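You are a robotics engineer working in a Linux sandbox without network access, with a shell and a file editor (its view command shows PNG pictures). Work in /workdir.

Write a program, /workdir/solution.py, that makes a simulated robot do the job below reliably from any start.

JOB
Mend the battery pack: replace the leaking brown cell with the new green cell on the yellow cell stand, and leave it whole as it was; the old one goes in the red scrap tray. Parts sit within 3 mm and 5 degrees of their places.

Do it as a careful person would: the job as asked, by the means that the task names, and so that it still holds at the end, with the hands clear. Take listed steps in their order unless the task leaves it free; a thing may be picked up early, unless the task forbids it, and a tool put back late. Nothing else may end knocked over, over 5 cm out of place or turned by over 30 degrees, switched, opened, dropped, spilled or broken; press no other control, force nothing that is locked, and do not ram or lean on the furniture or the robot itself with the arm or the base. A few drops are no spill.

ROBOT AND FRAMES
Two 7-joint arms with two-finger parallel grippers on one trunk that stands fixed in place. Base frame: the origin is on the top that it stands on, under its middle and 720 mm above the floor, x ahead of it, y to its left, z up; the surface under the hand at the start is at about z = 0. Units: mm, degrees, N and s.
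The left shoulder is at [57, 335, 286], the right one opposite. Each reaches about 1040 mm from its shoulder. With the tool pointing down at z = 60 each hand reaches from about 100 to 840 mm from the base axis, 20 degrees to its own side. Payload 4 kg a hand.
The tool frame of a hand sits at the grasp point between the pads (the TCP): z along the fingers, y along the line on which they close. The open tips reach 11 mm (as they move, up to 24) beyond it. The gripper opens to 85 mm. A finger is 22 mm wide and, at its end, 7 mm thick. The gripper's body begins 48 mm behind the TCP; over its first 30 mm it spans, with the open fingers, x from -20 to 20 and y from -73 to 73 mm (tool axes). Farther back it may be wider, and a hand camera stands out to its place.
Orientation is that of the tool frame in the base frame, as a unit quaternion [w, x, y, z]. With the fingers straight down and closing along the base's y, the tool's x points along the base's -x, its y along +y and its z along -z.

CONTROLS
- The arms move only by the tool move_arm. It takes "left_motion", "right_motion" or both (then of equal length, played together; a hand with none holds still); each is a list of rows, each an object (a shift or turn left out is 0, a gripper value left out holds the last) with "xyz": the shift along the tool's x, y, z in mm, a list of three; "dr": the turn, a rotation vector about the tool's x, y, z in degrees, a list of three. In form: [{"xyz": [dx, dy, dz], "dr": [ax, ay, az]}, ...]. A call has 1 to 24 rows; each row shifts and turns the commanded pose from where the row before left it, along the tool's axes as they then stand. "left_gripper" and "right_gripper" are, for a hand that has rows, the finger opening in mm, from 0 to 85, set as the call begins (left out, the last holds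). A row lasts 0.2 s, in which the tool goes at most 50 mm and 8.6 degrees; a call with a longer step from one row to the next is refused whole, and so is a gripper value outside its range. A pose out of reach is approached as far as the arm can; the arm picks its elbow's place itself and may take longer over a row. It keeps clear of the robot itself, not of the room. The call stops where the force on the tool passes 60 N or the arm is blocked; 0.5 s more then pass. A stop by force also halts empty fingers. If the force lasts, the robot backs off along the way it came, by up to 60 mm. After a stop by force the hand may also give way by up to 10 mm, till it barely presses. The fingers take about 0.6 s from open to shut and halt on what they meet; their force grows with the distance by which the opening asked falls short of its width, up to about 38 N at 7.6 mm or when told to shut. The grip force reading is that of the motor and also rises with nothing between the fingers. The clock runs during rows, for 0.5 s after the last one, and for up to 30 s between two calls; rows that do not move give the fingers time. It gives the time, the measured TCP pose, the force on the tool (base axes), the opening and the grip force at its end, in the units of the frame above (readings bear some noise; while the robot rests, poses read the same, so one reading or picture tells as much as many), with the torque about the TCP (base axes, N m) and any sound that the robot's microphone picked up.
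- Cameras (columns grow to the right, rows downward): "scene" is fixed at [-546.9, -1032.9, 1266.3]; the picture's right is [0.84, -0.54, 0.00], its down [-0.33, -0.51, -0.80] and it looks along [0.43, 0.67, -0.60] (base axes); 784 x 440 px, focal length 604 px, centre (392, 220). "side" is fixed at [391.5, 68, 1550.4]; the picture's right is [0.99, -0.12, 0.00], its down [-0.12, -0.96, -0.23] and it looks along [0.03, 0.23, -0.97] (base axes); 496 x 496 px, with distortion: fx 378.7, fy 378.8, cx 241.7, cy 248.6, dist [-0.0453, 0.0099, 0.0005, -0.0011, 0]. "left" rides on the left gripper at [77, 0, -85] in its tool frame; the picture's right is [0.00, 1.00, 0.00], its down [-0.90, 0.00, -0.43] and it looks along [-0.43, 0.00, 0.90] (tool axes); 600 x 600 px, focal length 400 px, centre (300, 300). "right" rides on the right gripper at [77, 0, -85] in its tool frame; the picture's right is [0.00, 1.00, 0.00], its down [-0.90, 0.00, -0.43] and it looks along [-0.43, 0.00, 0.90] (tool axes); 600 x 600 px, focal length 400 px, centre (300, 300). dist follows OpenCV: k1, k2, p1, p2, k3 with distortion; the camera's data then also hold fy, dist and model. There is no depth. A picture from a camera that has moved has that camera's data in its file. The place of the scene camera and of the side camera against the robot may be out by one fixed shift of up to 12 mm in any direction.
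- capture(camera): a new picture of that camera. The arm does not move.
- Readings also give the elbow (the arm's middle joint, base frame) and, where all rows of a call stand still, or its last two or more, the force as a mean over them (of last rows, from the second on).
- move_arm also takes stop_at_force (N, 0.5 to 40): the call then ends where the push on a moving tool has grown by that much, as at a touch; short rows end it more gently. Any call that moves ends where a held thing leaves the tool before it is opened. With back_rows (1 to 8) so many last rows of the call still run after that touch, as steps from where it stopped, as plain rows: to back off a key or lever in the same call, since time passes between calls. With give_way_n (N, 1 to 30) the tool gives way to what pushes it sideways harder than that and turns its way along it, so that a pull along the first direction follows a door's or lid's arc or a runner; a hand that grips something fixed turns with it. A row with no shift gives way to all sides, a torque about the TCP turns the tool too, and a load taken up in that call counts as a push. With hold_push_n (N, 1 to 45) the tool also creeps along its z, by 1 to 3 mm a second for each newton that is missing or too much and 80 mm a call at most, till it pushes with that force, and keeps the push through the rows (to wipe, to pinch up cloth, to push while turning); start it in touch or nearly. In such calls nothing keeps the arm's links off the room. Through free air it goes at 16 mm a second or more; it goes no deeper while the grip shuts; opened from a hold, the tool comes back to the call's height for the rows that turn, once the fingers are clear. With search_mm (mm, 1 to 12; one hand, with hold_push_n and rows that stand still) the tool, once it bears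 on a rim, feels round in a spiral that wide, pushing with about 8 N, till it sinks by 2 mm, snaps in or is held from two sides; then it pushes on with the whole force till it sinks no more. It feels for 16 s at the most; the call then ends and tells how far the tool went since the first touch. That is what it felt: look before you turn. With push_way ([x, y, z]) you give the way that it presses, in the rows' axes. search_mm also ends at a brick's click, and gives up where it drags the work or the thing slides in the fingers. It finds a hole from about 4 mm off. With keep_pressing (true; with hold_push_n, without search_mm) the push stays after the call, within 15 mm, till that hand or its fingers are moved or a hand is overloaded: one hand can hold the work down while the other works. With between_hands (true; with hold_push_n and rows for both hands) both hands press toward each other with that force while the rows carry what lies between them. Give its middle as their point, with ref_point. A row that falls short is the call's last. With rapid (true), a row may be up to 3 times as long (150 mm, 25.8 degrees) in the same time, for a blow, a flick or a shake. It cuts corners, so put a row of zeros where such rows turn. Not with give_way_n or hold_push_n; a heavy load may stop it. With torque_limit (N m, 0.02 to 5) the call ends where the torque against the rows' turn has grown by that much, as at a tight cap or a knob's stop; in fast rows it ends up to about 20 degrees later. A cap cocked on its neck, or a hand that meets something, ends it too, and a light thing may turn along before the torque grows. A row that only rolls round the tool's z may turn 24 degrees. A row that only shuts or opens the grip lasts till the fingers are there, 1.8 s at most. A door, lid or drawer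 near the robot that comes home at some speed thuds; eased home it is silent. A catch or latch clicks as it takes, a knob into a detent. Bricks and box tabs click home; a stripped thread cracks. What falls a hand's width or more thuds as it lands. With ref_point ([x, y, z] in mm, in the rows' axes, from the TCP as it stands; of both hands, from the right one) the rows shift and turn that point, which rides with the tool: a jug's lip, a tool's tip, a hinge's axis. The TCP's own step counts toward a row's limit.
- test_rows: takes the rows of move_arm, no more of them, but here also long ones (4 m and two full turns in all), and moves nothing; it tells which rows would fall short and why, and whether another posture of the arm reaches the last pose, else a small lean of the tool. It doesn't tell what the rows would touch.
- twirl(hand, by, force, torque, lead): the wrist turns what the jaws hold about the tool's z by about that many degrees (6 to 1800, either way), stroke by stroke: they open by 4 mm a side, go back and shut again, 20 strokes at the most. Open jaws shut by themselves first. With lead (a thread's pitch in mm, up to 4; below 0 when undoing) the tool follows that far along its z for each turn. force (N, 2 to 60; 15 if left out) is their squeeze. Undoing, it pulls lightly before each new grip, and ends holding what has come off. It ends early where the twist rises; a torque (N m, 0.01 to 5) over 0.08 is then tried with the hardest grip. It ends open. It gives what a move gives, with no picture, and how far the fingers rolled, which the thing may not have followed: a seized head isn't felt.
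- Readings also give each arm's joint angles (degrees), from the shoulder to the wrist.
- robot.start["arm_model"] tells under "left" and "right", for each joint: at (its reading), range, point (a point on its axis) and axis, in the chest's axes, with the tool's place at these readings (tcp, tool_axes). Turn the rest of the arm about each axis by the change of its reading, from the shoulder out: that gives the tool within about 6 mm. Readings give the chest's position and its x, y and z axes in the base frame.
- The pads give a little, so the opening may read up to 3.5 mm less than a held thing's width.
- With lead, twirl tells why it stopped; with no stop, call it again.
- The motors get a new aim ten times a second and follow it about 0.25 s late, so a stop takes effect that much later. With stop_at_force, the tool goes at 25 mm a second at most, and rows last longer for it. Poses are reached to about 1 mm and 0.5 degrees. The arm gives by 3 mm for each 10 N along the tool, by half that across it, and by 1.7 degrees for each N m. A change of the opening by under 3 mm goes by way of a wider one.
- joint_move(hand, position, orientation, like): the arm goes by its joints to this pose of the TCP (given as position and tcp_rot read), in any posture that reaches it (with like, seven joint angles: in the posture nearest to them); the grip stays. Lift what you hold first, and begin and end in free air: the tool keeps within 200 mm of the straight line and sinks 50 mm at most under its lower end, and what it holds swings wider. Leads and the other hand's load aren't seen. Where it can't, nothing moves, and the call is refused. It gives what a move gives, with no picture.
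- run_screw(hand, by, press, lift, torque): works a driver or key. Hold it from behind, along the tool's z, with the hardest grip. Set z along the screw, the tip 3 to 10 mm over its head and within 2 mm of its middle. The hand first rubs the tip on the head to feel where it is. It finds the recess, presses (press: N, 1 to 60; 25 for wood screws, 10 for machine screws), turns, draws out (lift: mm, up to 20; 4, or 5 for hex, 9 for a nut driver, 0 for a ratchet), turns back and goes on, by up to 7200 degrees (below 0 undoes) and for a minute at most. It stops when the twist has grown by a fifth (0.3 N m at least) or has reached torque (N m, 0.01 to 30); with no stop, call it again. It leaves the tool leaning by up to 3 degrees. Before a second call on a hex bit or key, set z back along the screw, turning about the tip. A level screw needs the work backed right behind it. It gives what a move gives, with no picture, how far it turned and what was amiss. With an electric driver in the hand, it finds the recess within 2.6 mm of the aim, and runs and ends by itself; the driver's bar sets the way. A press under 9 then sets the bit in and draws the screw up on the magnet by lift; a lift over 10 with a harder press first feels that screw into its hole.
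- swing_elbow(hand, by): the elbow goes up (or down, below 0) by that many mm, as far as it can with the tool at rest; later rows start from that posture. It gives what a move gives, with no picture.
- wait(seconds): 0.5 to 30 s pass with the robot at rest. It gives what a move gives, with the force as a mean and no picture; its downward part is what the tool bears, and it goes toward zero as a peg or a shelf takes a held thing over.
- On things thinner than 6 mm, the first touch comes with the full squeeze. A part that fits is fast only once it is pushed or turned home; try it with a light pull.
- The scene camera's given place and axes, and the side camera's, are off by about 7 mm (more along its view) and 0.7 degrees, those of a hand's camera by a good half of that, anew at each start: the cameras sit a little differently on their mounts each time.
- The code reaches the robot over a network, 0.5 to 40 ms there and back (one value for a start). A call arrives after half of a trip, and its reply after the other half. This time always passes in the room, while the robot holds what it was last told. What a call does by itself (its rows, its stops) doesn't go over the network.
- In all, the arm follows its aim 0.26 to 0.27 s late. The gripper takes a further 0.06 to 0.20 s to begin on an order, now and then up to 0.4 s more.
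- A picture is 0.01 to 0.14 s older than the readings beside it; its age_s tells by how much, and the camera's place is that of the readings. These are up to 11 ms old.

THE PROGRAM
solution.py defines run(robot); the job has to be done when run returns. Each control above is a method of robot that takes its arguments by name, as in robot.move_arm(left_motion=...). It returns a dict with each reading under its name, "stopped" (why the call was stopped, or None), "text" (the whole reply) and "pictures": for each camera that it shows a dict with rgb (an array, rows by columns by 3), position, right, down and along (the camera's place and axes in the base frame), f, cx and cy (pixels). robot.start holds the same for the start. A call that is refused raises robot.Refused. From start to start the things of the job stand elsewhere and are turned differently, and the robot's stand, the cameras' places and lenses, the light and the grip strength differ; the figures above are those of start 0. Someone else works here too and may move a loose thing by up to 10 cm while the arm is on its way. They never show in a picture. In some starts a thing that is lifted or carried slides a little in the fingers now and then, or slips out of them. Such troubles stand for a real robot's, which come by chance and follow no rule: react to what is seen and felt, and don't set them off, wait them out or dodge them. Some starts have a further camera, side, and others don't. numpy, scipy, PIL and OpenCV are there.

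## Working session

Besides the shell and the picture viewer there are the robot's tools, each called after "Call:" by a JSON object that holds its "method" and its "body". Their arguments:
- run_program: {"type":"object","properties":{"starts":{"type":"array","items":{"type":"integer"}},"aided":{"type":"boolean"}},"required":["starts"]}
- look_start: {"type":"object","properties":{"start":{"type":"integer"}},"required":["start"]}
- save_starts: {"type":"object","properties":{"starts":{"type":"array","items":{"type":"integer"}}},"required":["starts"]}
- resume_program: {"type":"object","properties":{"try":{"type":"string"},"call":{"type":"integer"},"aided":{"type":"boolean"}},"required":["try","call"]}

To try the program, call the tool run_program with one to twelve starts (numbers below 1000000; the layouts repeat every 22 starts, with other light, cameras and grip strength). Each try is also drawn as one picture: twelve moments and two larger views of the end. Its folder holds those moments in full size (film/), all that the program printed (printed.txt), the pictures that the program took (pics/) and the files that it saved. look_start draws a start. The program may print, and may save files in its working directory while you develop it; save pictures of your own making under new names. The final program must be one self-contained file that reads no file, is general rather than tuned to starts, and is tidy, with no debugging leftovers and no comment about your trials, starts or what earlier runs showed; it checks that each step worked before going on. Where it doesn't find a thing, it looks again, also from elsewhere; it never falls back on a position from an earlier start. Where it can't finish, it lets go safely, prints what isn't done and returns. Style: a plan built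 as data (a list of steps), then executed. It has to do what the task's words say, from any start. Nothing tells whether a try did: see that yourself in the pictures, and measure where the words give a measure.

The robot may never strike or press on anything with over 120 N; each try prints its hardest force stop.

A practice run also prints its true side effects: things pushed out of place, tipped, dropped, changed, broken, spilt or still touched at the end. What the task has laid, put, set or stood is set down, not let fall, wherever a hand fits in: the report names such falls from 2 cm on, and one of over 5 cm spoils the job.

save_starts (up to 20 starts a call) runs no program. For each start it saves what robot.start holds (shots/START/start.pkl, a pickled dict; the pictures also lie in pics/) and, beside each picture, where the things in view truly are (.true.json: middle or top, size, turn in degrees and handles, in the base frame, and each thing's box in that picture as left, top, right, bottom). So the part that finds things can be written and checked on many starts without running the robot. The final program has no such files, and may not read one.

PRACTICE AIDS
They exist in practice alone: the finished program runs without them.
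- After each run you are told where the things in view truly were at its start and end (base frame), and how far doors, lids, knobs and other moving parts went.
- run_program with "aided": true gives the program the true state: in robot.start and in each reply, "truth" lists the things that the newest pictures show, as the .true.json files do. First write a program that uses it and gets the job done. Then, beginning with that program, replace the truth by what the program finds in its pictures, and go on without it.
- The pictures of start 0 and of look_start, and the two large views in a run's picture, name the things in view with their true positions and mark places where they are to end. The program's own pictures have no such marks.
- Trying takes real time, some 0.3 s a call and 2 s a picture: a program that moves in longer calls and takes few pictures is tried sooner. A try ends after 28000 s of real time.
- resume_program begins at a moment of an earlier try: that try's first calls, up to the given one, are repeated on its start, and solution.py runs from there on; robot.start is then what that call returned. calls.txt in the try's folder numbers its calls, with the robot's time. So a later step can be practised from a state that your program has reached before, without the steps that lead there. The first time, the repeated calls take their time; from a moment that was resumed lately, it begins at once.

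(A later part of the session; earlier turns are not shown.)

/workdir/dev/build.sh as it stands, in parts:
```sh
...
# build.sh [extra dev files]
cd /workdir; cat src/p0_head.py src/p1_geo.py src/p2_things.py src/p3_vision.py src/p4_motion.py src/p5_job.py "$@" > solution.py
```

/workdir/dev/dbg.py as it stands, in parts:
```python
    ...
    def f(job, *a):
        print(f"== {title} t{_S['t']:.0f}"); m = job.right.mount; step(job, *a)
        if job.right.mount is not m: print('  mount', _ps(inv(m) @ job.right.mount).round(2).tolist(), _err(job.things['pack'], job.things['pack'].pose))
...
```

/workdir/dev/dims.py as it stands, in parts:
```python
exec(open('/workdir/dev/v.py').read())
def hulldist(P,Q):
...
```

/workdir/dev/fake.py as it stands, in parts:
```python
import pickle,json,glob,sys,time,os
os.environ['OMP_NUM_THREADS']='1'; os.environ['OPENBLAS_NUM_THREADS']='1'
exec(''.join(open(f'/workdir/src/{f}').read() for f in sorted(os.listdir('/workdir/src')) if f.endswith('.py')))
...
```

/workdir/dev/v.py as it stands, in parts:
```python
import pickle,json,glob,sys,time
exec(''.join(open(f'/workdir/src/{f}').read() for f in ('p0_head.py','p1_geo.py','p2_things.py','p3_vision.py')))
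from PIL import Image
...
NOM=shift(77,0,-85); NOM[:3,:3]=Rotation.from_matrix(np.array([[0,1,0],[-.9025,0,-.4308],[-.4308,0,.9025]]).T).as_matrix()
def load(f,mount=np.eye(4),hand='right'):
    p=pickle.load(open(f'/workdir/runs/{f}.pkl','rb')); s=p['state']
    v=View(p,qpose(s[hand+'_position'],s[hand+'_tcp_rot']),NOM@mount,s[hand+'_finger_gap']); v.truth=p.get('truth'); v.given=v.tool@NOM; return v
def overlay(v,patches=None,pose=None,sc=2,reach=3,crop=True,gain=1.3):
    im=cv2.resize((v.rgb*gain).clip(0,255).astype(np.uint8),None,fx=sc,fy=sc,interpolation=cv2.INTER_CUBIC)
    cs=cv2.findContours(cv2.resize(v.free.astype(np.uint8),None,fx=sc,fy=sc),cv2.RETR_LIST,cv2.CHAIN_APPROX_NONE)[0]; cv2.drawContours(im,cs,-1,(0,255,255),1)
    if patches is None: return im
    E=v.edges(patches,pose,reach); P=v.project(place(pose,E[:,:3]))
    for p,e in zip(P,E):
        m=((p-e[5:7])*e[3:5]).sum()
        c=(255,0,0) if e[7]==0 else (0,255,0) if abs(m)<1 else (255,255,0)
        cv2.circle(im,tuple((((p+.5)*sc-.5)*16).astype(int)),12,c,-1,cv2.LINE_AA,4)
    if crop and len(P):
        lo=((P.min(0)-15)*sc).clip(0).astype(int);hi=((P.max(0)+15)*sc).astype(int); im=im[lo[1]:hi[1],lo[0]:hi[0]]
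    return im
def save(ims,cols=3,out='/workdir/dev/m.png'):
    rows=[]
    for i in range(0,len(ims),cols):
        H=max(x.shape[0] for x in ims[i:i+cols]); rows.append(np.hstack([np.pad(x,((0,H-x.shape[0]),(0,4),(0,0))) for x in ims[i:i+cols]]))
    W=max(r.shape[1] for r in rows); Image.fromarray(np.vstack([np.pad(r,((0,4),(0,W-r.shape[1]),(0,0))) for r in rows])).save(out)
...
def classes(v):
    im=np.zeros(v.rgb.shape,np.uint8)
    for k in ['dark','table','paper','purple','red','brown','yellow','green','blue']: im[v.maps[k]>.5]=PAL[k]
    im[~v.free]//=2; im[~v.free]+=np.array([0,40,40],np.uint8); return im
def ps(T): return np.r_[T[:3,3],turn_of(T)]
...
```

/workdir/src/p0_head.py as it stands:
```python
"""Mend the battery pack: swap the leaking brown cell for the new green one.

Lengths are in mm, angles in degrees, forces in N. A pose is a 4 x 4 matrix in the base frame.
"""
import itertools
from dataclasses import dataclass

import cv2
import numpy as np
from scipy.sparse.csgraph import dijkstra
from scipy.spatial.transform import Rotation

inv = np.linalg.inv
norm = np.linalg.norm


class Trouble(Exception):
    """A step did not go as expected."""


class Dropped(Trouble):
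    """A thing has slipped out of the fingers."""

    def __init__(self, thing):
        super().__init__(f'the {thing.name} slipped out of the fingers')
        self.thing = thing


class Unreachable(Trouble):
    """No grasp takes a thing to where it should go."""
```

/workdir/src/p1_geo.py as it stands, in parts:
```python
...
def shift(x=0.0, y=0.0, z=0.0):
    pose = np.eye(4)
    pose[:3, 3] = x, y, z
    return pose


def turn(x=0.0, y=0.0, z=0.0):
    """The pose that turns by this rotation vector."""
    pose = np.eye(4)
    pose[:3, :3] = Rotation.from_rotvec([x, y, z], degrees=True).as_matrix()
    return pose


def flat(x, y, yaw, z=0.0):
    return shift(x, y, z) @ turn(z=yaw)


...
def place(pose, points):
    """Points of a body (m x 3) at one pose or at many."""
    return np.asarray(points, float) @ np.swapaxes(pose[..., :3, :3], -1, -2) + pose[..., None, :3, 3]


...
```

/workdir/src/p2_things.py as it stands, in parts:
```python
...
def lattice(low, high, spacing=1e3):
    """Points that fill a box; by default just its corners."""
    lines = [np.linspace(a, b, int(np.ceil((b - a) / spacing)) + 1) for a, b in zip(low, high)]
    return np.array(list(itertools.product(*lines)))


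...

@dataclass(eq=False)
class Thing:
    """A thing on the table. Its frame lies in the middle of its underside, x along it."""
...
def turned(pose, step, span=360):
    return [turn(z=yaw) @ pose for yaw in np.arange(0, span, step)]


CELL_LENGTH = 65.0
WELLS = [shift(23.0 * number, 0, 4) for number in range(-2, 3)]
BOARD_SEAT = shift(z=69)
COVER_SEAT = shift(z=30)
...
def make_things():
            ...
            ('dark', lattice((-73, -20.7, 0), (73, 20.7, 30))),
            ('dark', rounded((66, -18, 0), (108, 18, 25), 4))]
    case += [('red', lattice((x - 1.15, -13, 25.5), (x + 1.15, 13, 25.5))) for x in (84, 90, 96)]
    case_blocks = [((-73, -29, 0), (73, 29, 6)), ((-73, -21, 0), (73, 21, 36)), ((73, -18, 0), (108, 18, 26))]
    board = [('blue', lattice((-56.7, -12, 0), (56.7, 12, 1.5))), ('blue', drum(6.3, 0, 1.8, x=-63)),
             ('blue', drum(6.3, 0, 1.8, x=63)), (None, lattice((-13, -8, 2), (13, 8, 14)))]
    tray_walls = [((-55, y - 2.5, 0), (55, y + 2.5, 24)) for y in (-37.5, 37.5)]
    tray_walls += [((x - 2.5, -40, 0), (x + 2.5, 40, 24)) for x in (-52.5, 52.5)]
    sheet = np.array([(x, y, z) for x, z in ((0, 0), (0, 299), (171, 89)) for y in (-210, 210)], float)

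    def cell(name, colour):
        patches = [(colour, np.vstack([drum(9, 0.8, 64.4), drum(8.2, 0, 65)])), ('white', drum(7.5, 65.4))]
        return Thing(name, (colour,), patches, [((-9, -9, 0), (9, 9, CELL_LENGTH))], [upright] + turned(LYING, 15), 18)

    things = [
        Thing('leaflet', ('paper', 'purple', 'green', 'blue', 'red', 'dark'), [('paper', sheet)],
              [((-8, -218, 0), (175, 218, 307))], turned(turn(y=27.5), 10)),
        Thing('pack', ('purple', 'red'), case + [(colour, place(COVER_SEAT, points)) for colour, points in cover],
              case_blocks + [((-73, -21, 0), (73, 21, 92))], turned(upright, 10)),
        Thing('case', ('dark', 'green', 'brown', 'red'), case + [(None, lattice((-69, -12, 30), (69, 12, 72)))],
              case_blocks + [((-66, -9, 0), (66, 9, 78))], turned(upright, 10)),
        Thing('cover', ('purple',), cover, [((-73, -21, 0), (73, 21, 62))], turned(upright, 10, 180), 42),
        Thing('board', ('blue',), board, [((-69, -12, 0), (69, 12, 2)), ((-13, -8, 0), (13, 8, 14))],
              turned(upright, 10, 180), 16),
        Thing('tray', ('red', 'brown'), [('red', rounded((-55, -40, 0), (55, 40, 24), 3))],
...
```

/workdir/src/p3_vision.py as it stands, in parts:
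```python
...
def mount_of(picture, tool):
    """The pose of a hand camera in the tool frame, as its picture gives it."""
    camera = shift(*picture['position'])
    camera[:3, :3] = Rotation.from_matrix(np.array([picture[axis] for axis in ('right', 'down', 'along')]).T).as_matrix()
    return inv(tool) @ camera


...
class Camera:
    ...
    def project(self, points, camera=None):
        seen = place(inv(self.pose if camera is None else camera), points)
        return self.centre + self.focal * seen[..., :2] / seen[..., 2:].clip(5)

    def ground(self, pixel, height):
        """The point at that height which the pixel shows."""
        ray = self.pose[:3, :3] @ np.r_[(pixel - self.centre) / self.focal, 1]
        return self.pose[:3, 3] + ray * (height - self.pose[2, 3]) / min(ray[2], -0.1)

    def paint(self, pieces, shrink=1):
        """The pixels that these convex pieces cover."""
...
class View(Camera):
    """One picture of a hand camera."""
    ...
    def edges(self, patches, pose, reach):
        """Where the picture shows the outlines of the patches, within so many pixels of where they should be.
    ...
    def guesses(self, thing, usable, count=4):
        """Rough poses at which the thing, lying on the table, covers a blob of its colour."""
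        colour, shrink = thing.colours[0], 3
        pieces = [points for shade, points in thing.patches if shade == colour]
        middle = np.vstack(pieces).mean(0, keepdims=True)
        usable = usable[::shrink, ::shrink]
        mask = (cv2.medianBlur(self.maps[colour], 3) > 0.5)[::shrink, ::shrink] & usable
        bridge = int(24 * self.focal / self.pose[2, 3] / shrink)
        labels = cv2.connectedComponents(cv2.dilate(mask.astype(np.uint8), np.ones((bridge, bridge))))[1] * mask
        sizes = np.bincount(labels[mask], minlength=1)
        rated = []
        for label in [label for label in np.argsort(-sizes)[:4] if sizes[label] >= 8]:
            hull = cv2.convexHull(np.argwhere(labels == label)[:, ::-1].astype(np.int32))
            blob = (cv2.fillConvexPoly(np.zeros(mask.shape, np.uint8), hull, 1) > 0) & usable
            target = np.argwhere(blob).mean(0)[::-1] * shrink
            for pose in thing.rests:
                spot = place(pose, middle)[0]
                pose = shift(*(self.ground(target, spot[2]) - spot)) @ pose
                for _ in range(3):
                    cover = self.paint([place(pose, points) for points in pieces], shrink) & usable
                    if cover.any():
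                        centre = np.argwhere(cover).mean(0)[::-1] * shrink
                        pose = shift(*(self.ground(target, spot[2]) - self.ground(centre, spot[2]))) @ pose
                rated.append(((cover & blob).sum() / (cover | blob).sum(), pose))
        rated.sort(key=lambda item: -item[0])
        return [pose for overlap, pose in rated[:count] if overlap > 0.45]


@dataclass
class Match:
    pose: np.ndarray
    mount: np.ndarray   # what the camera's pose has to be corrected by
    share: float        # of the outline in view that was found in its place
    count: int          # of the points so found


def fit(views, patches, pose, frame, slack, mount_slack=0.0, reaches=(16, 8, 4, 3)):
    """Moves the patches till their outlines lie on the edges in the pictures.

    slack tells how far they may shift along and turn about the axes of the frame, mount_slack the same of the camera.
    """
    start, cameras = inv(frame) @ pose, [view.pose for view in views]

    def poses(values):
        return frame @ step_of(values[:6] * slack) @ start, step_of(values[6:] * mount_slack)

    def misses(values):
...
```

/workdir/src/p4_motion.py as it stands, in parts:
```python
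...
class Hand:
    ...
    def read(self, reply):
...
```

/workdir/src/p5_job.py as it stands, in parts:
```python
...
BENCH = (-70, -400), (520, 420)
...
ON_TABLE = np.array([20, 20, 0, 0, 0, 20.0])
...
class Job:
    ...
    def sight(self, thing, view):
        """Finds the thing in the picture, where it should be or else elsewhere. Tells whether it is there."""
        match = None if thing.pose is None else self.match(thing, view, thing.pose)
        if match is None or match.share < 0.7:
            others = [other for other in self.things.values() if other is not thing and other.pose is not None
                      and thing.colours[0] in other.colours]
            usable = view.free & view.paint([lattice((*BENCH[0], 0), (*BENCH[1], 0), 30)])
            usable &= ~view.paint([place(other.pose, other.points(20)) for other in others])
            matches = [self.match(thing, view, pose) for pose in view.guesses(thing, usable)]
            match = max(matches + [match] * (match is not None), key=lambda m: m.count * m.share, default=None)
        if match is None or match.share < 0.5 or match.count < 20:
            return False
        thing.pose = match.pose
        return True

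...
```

View /workdir/dev/m.png

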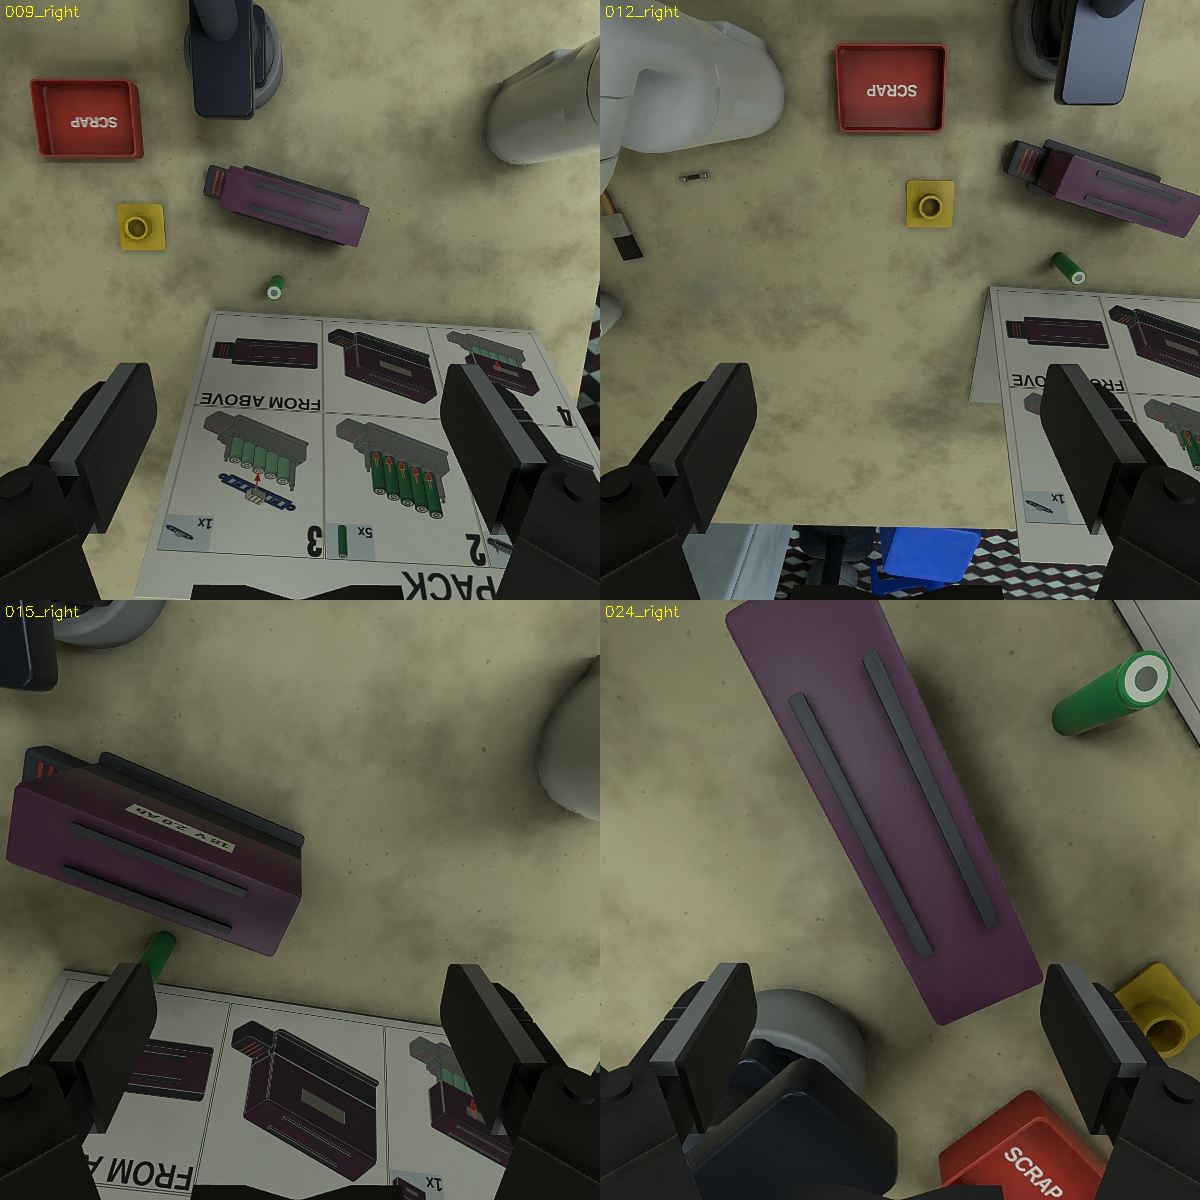

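```bash
cd /workdir; cat > dev/w.py <<'E'
import os
os.environ['OMP_NUM_THREADS']='1'; os.environ['OPENBLAS_NUM_THREADS']='1'
import pickle,json,glob,sys,time
exec(''.join(open(f'/workdir/src/{f}').read() for f in sorted(os.listdir('/workdir/src')) if f.endswith('.py')))
from PIL import Image
np.set_printoptions(precision=1,suppress=True,linewidth=200)
_v=open('/workdir/dev/v.py').read(); exec(_v[_v.index('def overlay'):]); exec(_v[_v.index('NOM='):_v.index('def load')])
def look(run,n,mount=None):
    d=glob.glob(f'/workdir/runs/{run:03d}_*')[0]; p=pickle.load(open(f'{d}/look_{n:02d}.pkl','rb'))
    v=View(p['picture'],p['tool'],p['mount'] if mount is None else mount,p['gap']); v.d=p; return v
E
cat > dev/t.py <<'E'
exec(open('/workdir/dev/w.py').read())
for i in range(22):
    s=pickle.load(open(f'shots/{i}/start.pkl','rb')); w,x,y,z=s['right_tcp_rot']; T=shift(*s['right_position']); T[:3,:3]=Rotation.from_quat([x,y,z,w]).as_matrix()
    p=s['pictures']['right']; print(i,ps(inv(NOM)@mount_of(p,T)),p['f'],p['rgb'].shape, end=' | ' if i%2==0 else '\n')
T=make_things(); ims=[]
for n in (1,2):
    v=look(16,n); ims.append(classes(v))
    usable = v.free & v.paint([lattice((*BENCH[0], 0), (*BENCH[1], 0), 30)])
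    for name in ('leaflet','new cell'):
        t=T[name]
        for g in v.guesses(t,usable):
            m=fit([v],t.patches,g,shift(*g[:3,3]),ON_TABLE); print(n,name,ps(g),ps(m.pose),round(m.share,2),m.count)
    P=flat(393,160,-3)@shift(x=-96.5)@turn(y=27.5)
    m=fit([v],T['leaflet'].patches,P,shift(*P[:3,3]),ON_TABLE); print('true',ps(m.pose),m.share,m.count)
    ims.append(overlay(v,T['leaflet'].patches,m.pose,1,crop=False))
save(ims,2)
E
python dev/t.py
```

```text
0 [-0.2 -1.1 -1.   0.1  0.  -0. ] 399.8 (600, 600, 3) | 1 [-1.8  0.  -0.4  0.  -0.  -0. ] 399.8 (600, 600, 3)
2 [-0.5 -1.2 -0.6  0.1 -0.  -0. ] 399.8 (600, 600, 3) | 3 [ 0.  -0.8 -0.3 -0.   0.1 -0.1] 399.8 (600, 600, 3)
4 [-1.4  0.9  0.3  0.1  0.  -0. ] 399.8 (600, 600, 3) | 5 [-1.1  1.4  0.6  0.2  0.1  0. ] 399.8 (600, 600, 3)
6 [-0.2 -1.  -1.1  0.   0.  -0. ] 399.8 (600, 600, 3) | 7 [0.3 1.8 0.7 0.1 0.  0.1] 399.8 (600, 600, 3)
8 [ 1.7  0.9  0.1  0.  -0.  -0. ] 399.8 (600, 600, 3) | 9 [-1.3 -0.9 -0.7  0.1 -0.  -0. ] 399.8 (600, 600, 3)
10 [-0.9  1.3  0.4 -0.   0.1 -0.1] 399.8 (600, 600, 3) | 11 [-1.4 -0.2 -0.2  0.  -0.  -0. ] 399.8 (600, 600, 3)
12 [-1.1  0.8  0.5  0.  -0.  -0. ] 399.8 (600, 600, 3) | 13 [ 1.3  0.9  0.6 -0.1  0.  -0.1] 399.8 (600, 600, 3)
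14 [-1.1  1.4  0.1  0.1  0.   0. ] 399.8 (600, 600, 3) | 15 [-0.4  1.4  0.3  0.   0.   0.1] 399.8 (600, 600, 3)
16 [ 1.9 -0.3 -0.3  0.  -0.1  0. ] 399.8 (600, 600, 3) | 17 [ 0.8 -0.5 -0.3  0.1 -0.   0.1] 399.8 (600, 600, 3)
18 [ 0.3 -1.  -0.4  0.1 -0.1  0.1] 399.8 (600, 600, 3) | 19 [-0.6  2.   0.5  0.1 -0.   0. ] 399.8 (600, 600, 3)
20 [-0.4  1.7  0.4  0.  -0.2  0. ] 399.8 (600, 600, 3) | 21 [-1.   1.3  0.5  0.   0.   0. ] 399.8 (600, 600, 3)
1 leaflet [271.5 183.6  -0.    2.4  27.4  -9.8] [275.6 184.   -0.    2.9  27.4 -11.8] 0.22 39
1 leaflet [281.3 216.6   0.    4.8  27.2 -19.6] [277.5 201.    0.    3.9  27.3 -15.9] 0.15 27
1 leaflet [474.4 149.4   0.  -40.5   3.5 165.4] [475.  146.    0.  -39.8   4.5 162.6] 0.08 13
1 leaflet [469.1 143.4  -0.  -42.8   0.  174.8] [487.5 154.5  -0.  -41.9   1.3 171.4] 0.41 65
1 new cell [494.9 173.    9.  -46.7  80.9  46.7] [504.5 171.6   9.  -50.4  79.4  50.4] 0.31 12
1 new cell [528.1 227.9   9.   90.7  52.4 -90.7] [531.6 229.9   9.   86.8  56.  -86.8] 0.27 13
1 new cell [ 540.9  226.9    9.   100.8   41.8 -100.8] [532.8 230.1   9.   87.9  55.  -87.9] 0.25 12
1 new cell [495.2 180.7   9.  -35.2  84.9  35.2] [508.  181.6   9.  -42.8  82.4  42.8] 0.15 6
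true [294.9 165.9   0.    0.9  27.5  -3.6] 0.7655172413793103 111
2 leaflet [474.8 134.2   0.  -40.5   3.5 165.4] [487.8 154.2   0.  -42.    1.3 171.4] 0.73 57
2 leaflet [464.5 143.3  -0.  -42.8   0.  174.8] [487.8 154.1  -0.  -42.    1.3 171.4] 0.73 57
2 leaflet [294.5 194.4   0.    4.8  27.2 -19.6] [294.5 191.7   0.    3.7  27.3 -15.1] 0.12 11
2 leaflet [268.3 146.1  -0.    0.   27.5   0. ] [295.3 166.   -0.    0.9  27.5  -3.5] 0.6 58
2 new cell [239.3  37.2   0.    0.    0.    0. ] [243.5  40.7   0.    0.    0.    2.4] 0.67 32
true [295.4 166.    0.    0.9  27.5  -3.5] 0.6041666666666666 58
```

View /workdir/dev/m.png

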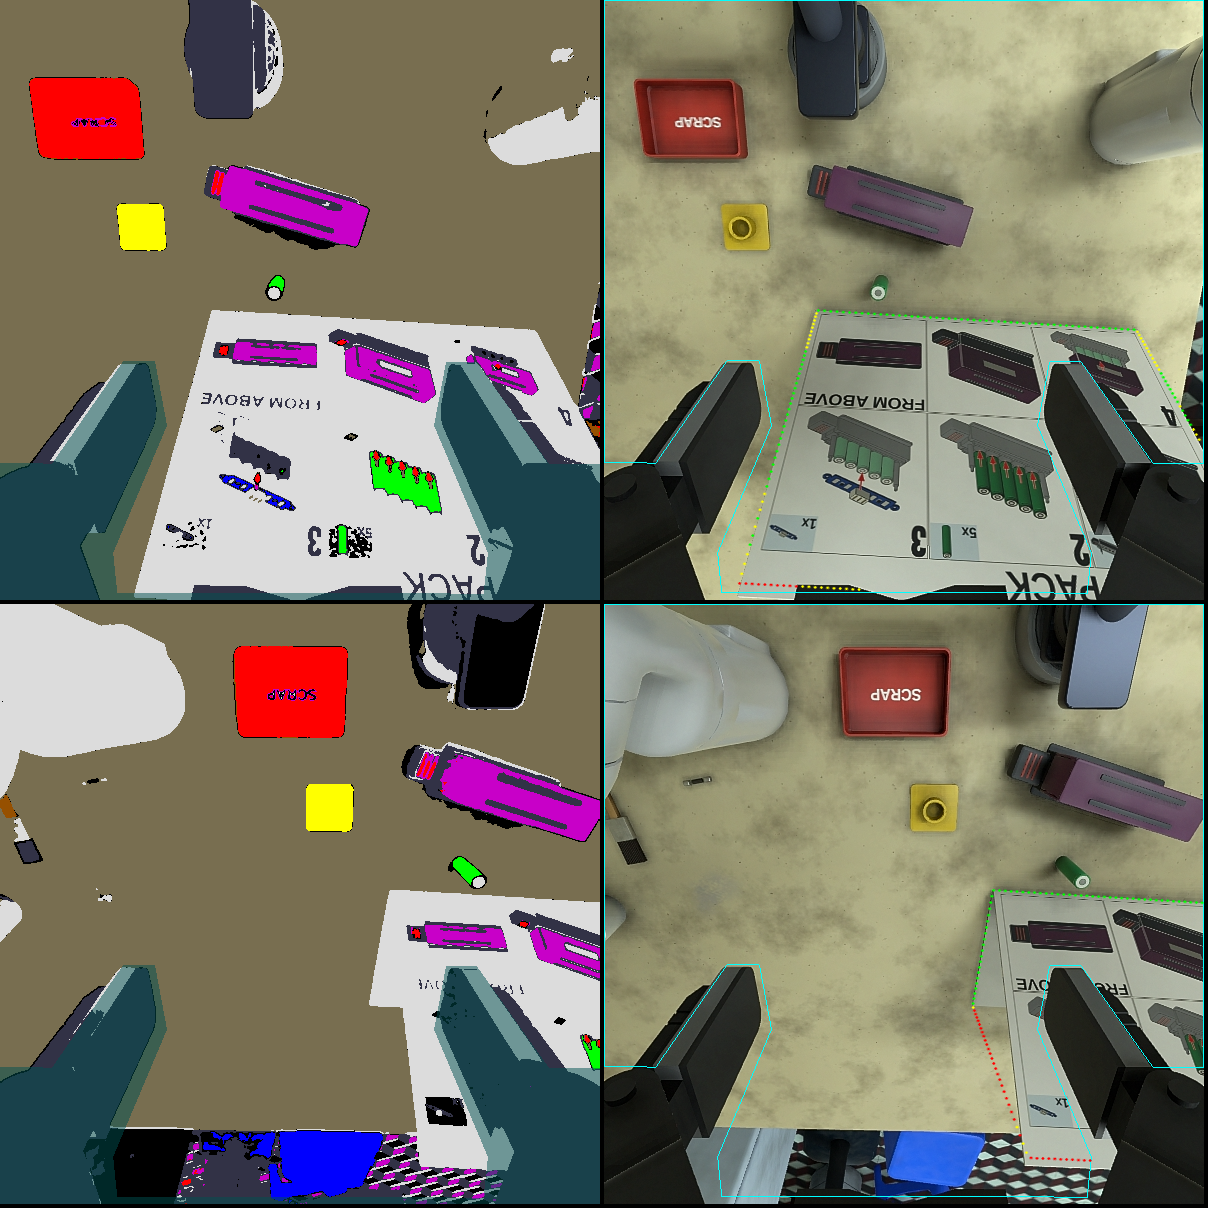

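```bash
cd /workdir; python - <<'E'
import json,glob
for i in (0,2,12,14,21):
    for f in glob.glob(f'/workdir/shots/{i}/pics/000_scene.true.json'):
        for t in json.load(open(f))['things']:
            if t['name'] in('leaflet',) or 'solder' in t['name']: print(i,t)
E
cat > dev/t.py <<'E'
exec(open('/workdir/dev/w.py').read())
from scipy.optimize import minimize
M=look(16,8).d['mount']; vs=[look(16,n,M) for n in (1,2,3,4)]
def model(p):
    tilt,L,W,B=p
    return [('paper',np.array([(x,y,0.5) for x in(0,B) for y in(-W,W)])),('paper',np.array([(s*np.sin(np.radians(tilt)),y,s*np.cos(np.radians(tilt))+.5) for s in(0,L) for y in(-W,W)]))]
P=flat(300,166,-3.5); p=np.array([27.5,305,210,193.])
for reach in (16,10,6,4):
    E=[]
    for v in vs:
        pat=model(p)
        for k in (0,1):
            pp=[(c if j==k else c,pts) for j,(c,pts) in enumerate(pat)]
        E.append(v.edges(pat,P,reach))
    # parametrise the points
    def pts(e,q):
        base=e[:,2]<.6; s=np.hypot(e[:,0],e[:,2]-.5)/p[1]
        return np.where(base[:,None],e[:,:3]*(q[3]/p[3],q[2]/p[2],1),np.c_[s*q[1]*np.sin(np.radians(q[0])),e[:,1]*q[2]/p[2],s*q[1]*np.cos(np.radians(q[0]))+.5])
    def res(z):
        return np.concatenate([((v.project(place(P@flat(*z[4:]),pts(e,z[:4])))-e[:,5:7])*e[:,3:5]).sum(1)*e[:,7] for v,e in zip(vs,E)])
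    from scipy.optimize import least_squares
    z=least_squares(res,np.r_[p,0,0,0],loss='soft_l1').x; p=z[:4]; P=P@flat(*z[4:]); print(p,ps(P))
save([overlay(v,model(p),P,1,crop=False) for v in vs],2)
E
python dev/t.py
```

```text
0 {'name': 'leaflet', 'centre': [393.0, 160.0, 133.0], 'size': [420.0, 193.0, 265.0], 'yaw': -93.0, 'tilt': 0, 'foot_top_z': [0.0, 265.0], 'box': [373, 137, 493, 286]}
2 {'name': 'leaflet', 'centre': [401.0, 191.0, 133.0], 'size': [420.0, 193.0, 265.0], 'yaw': -95.0, 'tilt': 0, 'foot_top_z': [0.0, 265.0], 'box': [435, 112, 486, 208]}
2 {'name': 'soldering station plug', 'centre': [774.0, 500.0, 20.0], 'size': [35.0, 35.0, 55.0], 'yaw': 90.0, 'tilt': 0, 'foot_top_z': [-8.0, 47.0], 'box': [368, 214, 377, 225]}
2 {'name': 'soldering station cord', 'centre': [818.0, 516.0, 38.0], 'corners': [[774.0, 500.0, 47.0], [826.0, 501.0, 58.0], [843.0, 523.0, 6.0], [824.0, 569.0, -5.0]], 'top_z': 81.0, 'box': [354, 207, 373, 228]}
2 {'name': 'soldering station switch', 'centre': [764.0, 669.0, 47.0], 'handles': [[764.0, 669.0, 50.0]], 'moves': 'slides', 'axis': [-1.0, 0.0, 0.0], 'now': 0.0, 'shut_open': [0.0, 8.0]}
2 {'name': 'soldering station', 'centre': [788.0, 635.0, 12.0], 'size': [110.0, 130.0, 62.0], 'yaw': -180.0, 'tilt': 0, 'foot_top_z': [-19.0, 43.0], 'box': [354, 227, 385, 261]}
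12 {'name': 'leaflet', 'centre': [326.0, 136.0, 133.0], 'size': [420.0, 193.0, 265.0], 'yaw': -91.0, 'tilt': 0, 'foot_top_z': [0.0, 265.0], 'box': [260, 114, 357, 170]}
12 {'name': 'soldering station plug', 'centre': [774.0, 500.0, 20.0], 'size': [35.0, 35.0, 55.0], 'yaw': 90.0, 'tilt': 0, 'foot_top_z': [-8.0, 47.0], 'box': [354, 228, 361, 236]}
12 {'name': 'soldering station cord', 'centre': [818.0, 516.0, 38.0], 'corners': [[774.0, 500.0, 47.0], [826.0, 501.0, 58.0], [843.0, 523.0, 6.0], [824.0, 569.0, -5.0]], 'top_z': 81.0, 'box': [352, 227, 368, 248]}
12 {'name': 'soldering station', 'centre': [788.0, 635.0, 12.0], 'size': [110.0, 130.0, 62.0], 'yaw': -180.0, 'tilt': 0, 'foot_top_z': [-19.0, 43.0], 'box': [367, 226, 400, 252]}
12 {'name': 'soldering heat dial', 'centre': [808.0, 667.0, 48.0], 'handles': [[808.0, 667.0, 53.0]], 'moves': 'turns', 'axis': [0.0, 0.0, -1.0], 'pivot': [808.0, 667.0, 43.0], 'now': 0.0, 'shut_open': [0.0, 120.0], 'box': [386, 240, 393, 246]}
14 {'name': 'leaflet', 'centre': [311.0, 147.0, 133.0], 'size': [420.0, 193.0, 265.0], 'yaw': -97.0, 'tilt': 0, 'foot_top_z': [0.0, 265.0], 'box': [347, 140, 487, 295]}
21 {'name': 'leaflet', 'centre': [353.0, 186.0, 133.0], 'size': [420.0, 193.0, 265.0], 'yaw': -88.0, 'tilt': 0, 'foot_top_z': [0.0, 265.0], 'box': [307, 34, 508, 207]}
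21 {'name': 'soldering station switch', 'centre': [764.0, 669.0, 47.0], 'handles': [[764.0, 669.0, 50.0]], 'moves': 'slides', 'axis': [-1.0, 0.0, 0.0], 'now': 0.0, 'shut_open': [0.0, 8.0]}
21 {'name': 'soldering station plug', 'centre': [774.0, 500.0, 20.0], 'size': [35.0, 35.0, 55.0], 'yaw': 90.0, 'tilt': 0, 'foot_top_z': [-8.0, 47.0], 'box': [342, 3, 353, 18]}
21 {'name': 'soldering heat dial', 'centre': [808.0, 667.0, 48.0], 'handles': [[808.0, 667.0, 53.0]], 'moves': 'turns', 'axis': [0.0, 0.0, -1.0], 'pivot': [808.0, 667.0, 43.0], 'now': 0.0, 'shut_open': [0.0, 120.0]}
21 {'name': 'soldering station', 'centre': [788.0, 635.0, 12.0], 'size': [110.0, 130.0, 62.0], 'yaw': 180.0, 'tilt': 0, 'foot_top_z': [-19.0, 43.0], 'box': [285, 0, 337, 25]}
[ 28.8 303.2 211.6 190.9] [300.  167.    0.    0.    0.   -3.3]
[ 28.9 303.2 211.6 190.8] [300.  167.    0.    0.    0.   -3.3]
[ 28.9 303.2 211.6 190.8] [300.  167.    0.    0.    0.   -3.3]
[ 28.8 303.2 211.6 190.8] [300.  167.    0.    0.    0.   -3.3]
```

View /workdir/dev/m.png

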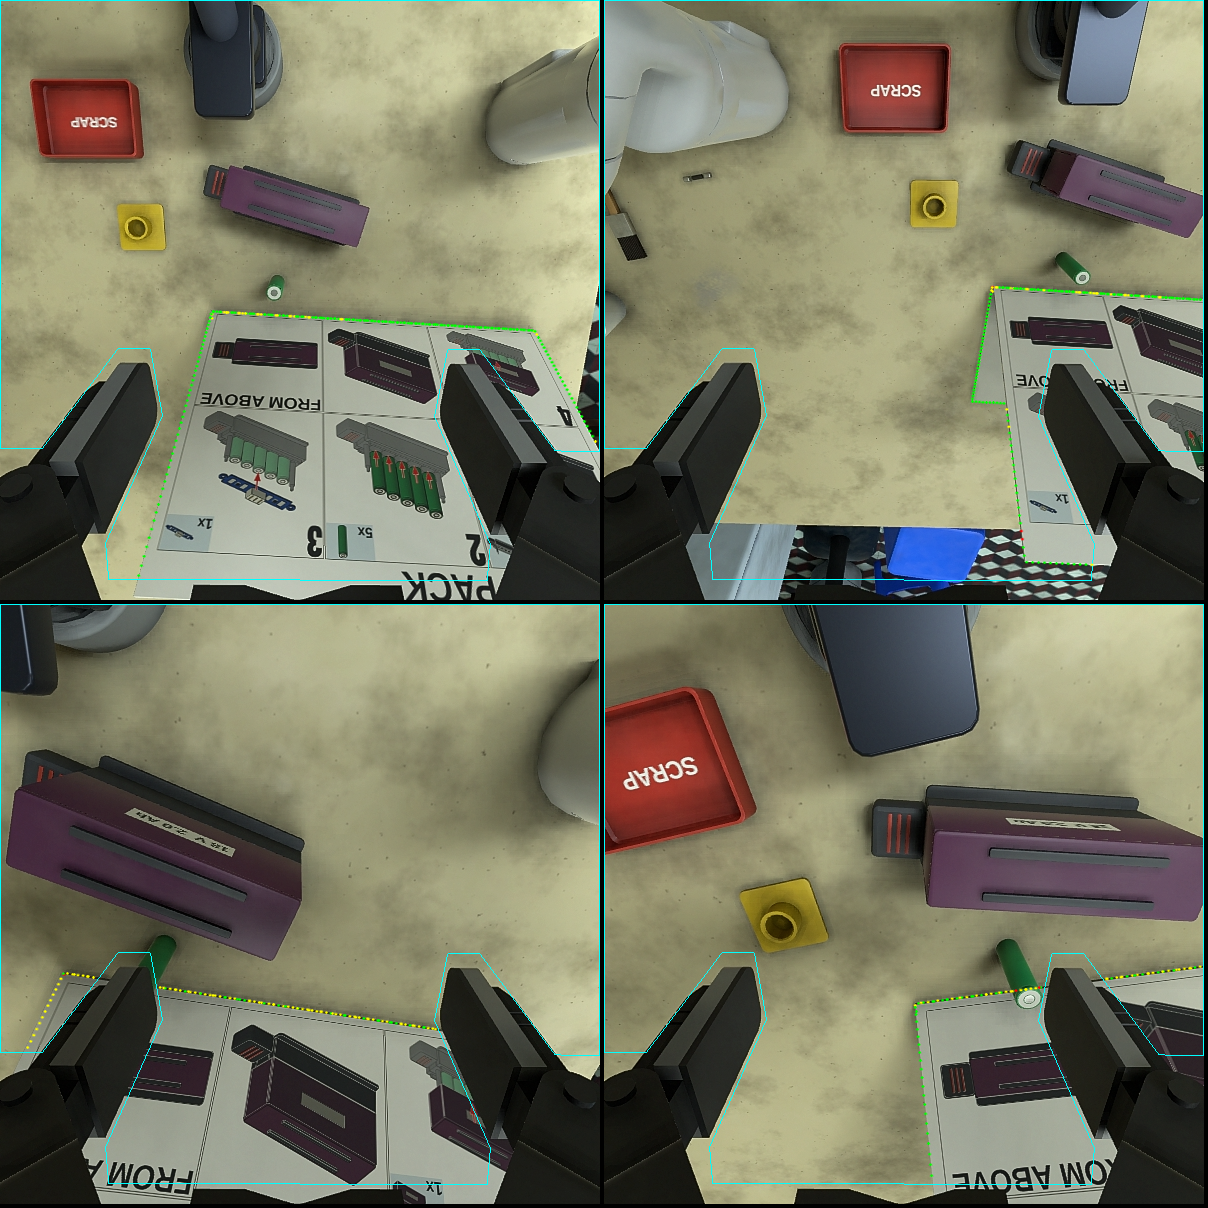

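```bash
cd /workdir; cat > dev/t.py <<'E'
exec(open('/workdir/dev/w.py').read())
print(pickle.load(open('dev/mounts.pkl','rb')).keys() if isinstance(pickle.load(open('dev/mounts.pkl','rb')),dict) else 'list')
for k,v in pickle.load(open('dev/mounts.pkl','rb')).items(): print(k,ps(v).round(2).tolist())
ims=[]
for i in (0,5,19,20,1,2,3,4):
    s=pickle.load(open(f'shots/{i}/start.pkl','rb')); w,x,y,z=s['right_tcp_rot']; T=shift(*s['right_position']); T[:3,:3]=Rotation.from_quat([x,y,z,w]).as_matrix()
    p=s['pictures']['right']; v=View(p,T,NOM,85); im=cv2.resize((v.rgb*1.6).clip(0,255).astype(np.uint8),None,fx=2,fy=2)
    for sd in(-1,1):
        P=v.project(place(T,[(x,sd*y,z) for x,y,z in [(11,42.5,-26),(11,42.5,11),(-11,42.5,11),(-11,42.5,-26)]]))
        cv2.polylines(im,[((P+.5)*2).astype(np.int32)],True,(0,255,255),1)
    cv2.putText(im,str(i),(100,720),0,1,(255,0,0),2)
    ims.append(np.hstack([im[680:1100,60:360],im[680:1100,840:1140]]))
save(ims,2)
E
python dev/t.py
```

```text
dict_keys(['0', '19'])
0 [0.55, 2.69, 1.6, 0.02, 0.01, -0.29]
19 [3.89, 0.27, -1.51, 0.0, 0.04, -0.01]
```

View /workdir/dev/m.png

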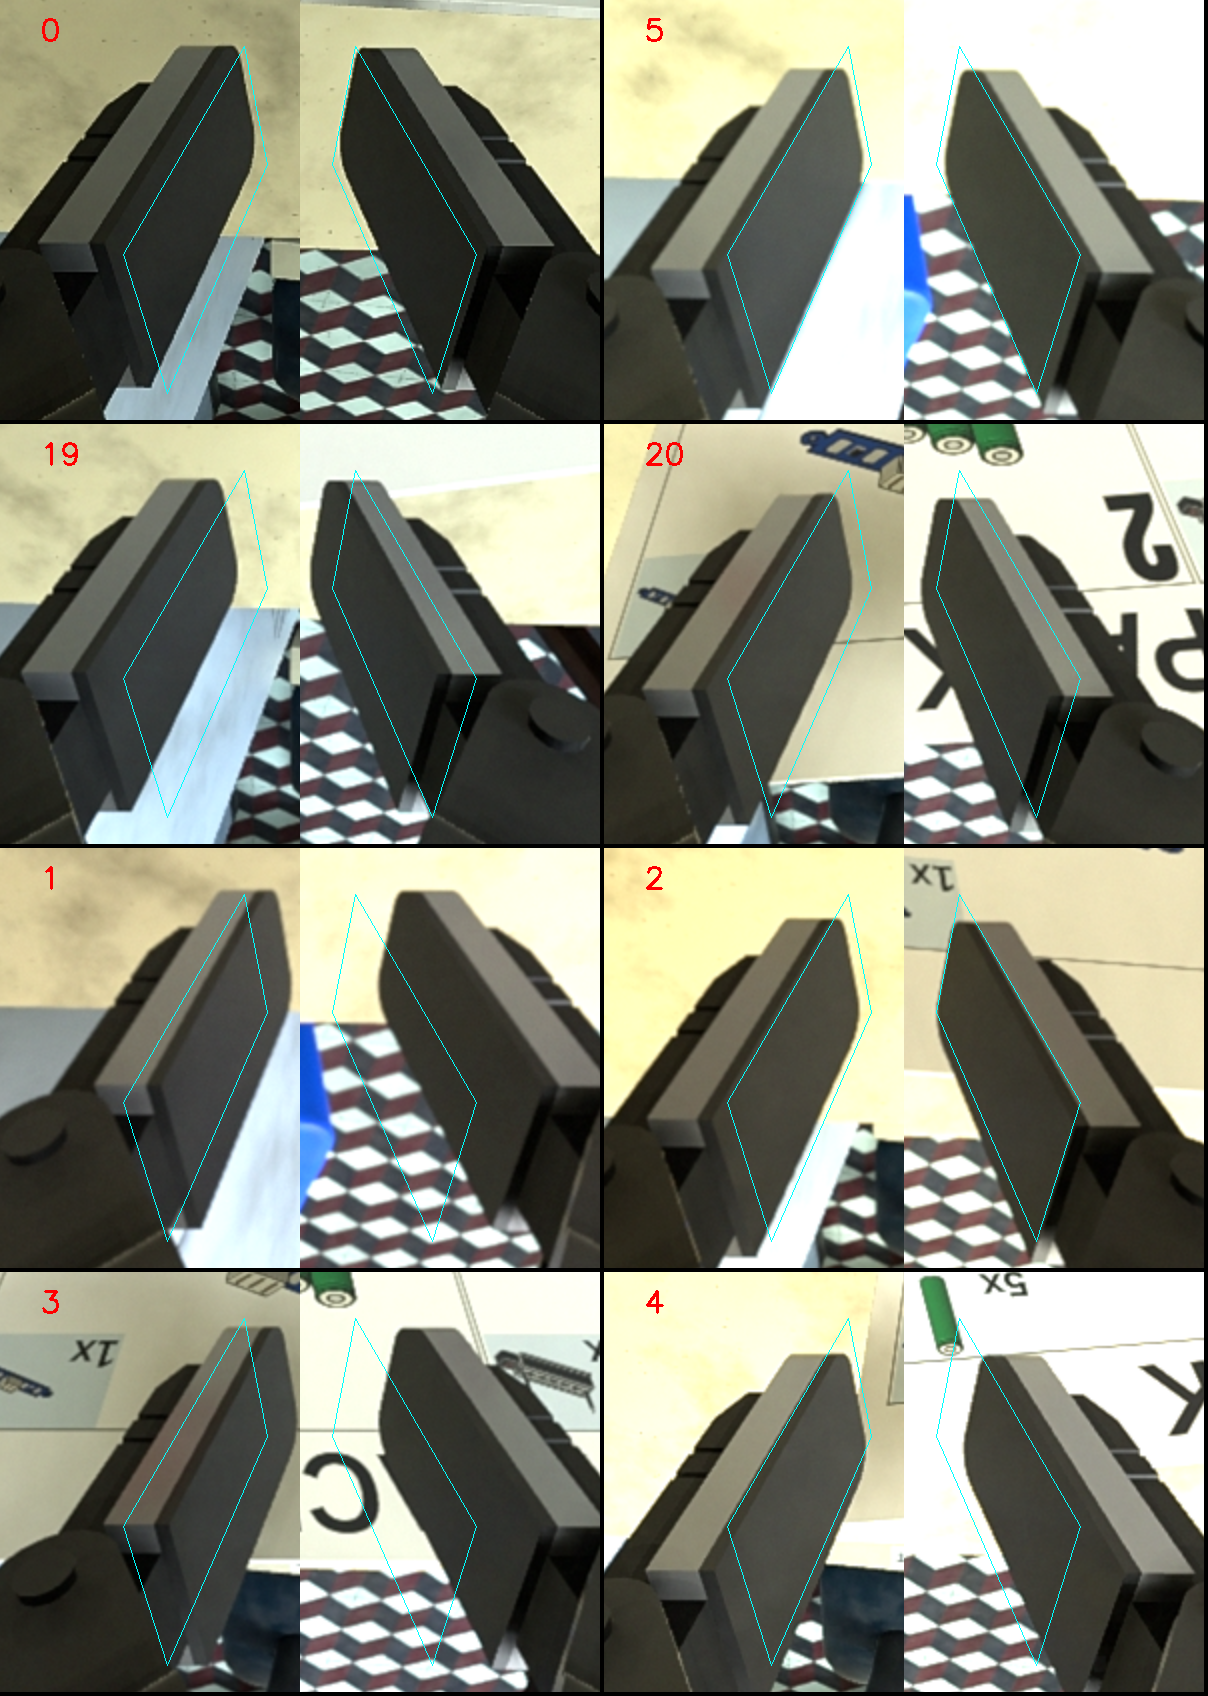

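```bash
cd /workdir; python - <<'E'
import re
def sub(f,a,b):
    s=open(f).read(); assert s.count(a)==1,(f,a,s.count(a)); open(f,'w').write(s.replace(a,b))
f='src/p2_things.py'
sub(f,"""    sheet = np.array([(x, y, z) for x, z in ((0, 0), (0, 299), (171, 89)) for y in (-210, 210)], float)
""","""    sheet = lattice((0, -211, 0), (0, 211, 303))
    foot = place(turn(y=-LEAFLET_LEAN), lattice((0, -211, 0), (191, 211, 0)))
""")
sub(f,"""[('paper', sheet)],
              [((-8, -218, 0), (175, 218, 307))], turned(turn(y=27.5), 10)),""","""[('paper', foot), ('paper', sheet)],
              [((-8, -218, 0), (175, 218, 310))], turned(turn(z=-40) @ turn(y=LEAFLET_LEAN), 10, 81)),""")
sub(f,"CELL_LENGTH = 65.0\n","CELL_LENGTH = 65.0\nLEAFLET_LEAN = 28.8\n")
f='src/p3_vision.py'
s=open(f).read(); a=s.index("        rated = []\n"); b=s.index("@dataclass\nclass Match")
s=s[:a]+'''        rated = []

        def cover(pose):
            return self.paint([place(pose, points) for points in pieces], shrink) & usable

        def overlap(pose, blob):
            covered = cover(pose)
            return np.count_nonzero(covered & blob) / np.count_nonzero(covered | blob)

        def spot(pixels, height):
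            return self.ground(np.argwhere(pixels).mean(0)[::-1] * shrink, height)

        for label in [label for label in np.argsort(-sizes)[:4] if sizes[label] >= 6]:
            hull = cv2.convexHull(np.argwhere(labels == label)[:, ::-1].astype(np.int32))
            blob = (cv2.fillConvexPoly(np.zeros(mask.shape, np.uint8), hull, 1) > 0) & usable
            for pose in thing.rests:
                centre = place(pose, middle)[0]
                target = spot(blob, centre[2])
                pose = shift(*(target - centre)) @ pose
                for _ in range(2):
                    if cover(pose).any():
                        pose = shift(*(target - spot(cover(pose), centre[2]))) @ pose
                rated.append((overlap(pose, blob), pose, blob))
        rated.sort(key=lambda item: -item[0])
        size, poses = np.ptp(np.vstack(pieces), axis=0).max(), []
        for best, pose, blob in rated[:count]:
            for scale in (8, 8, 4, 4, 2, 2, 1):
                for x, y, yaw in np.vstack([np.eye(3), -np.eye(3)]) * scale * (size / 120, size / 120, 1):
                    centre = place(pose, middle)[0]
                    tried = shift(*centre) @ flat(x, y, yaw) @ shift(*-centre) @ pose
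                    best, pose = max((best, pose), (overlap(tried, blob), tried), key=lambda item: item[0])
            poses += [pose] * (best > 0.45)
        return poses


'''+s[b:]
open(f,'w').write(s)
f='src/p5_job.py'
sub(f,"""            matches = [self.match(thing, view, pose) for pose in view.guesses(thing, usable)]
            match = max(matches + [match] * (match is not None), key=lambda m: m.count * m.share, default=None)
""","""            matches = [self.match(thing, view, pose) for pose in view.guesses(thing, usable)]
            match = max(matches + [match] * (match is not None), default=None,
                        key=lambda m: m.count * m.share * (1.5 if m is match else 1))
""")
E
sed -i 's/turn(y=27.5)/turn(y=28.8)/' dev/fake.py
cat > dev/t.py <<'E'
exec(open('/workdir/dev/w.py').read())
class J(Job):
    def __init__(s): s.things=make_things()
j=J()
for n in (1,2,3,4,5,6,7,8):
    v=look(16,n); j=J() if n<3 else j
    for name in ('leaflet','pack','tray','new cell','stand'):
        t=j.things[name]; t0=time.time(); old=t.pose; ok=j.sight(t,v); m=j.match(t,v,t.pose) if ok else None
        print(n,name,ok and (ps(t.pose),round(m.share,2),m.count),round(time.time()-t0,2))
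E
python dev/t.py
```

```text
Traceback (most recent call last):
  File "/workdir/dev/t.py", line 8, in <module>
    t=j.things[name]; t0=time.time(); old=t.pose; ok=j.sight(t,v); m=j.match(t,v,t.pose) if ok else None
                                                     ~~~~~~~^^^^^
  File "<string>", line 908, in sight
  File "<string>", line 500, in guesses
TypeError: can't multiply sequence by non-int of type 'numpy.bool'
```

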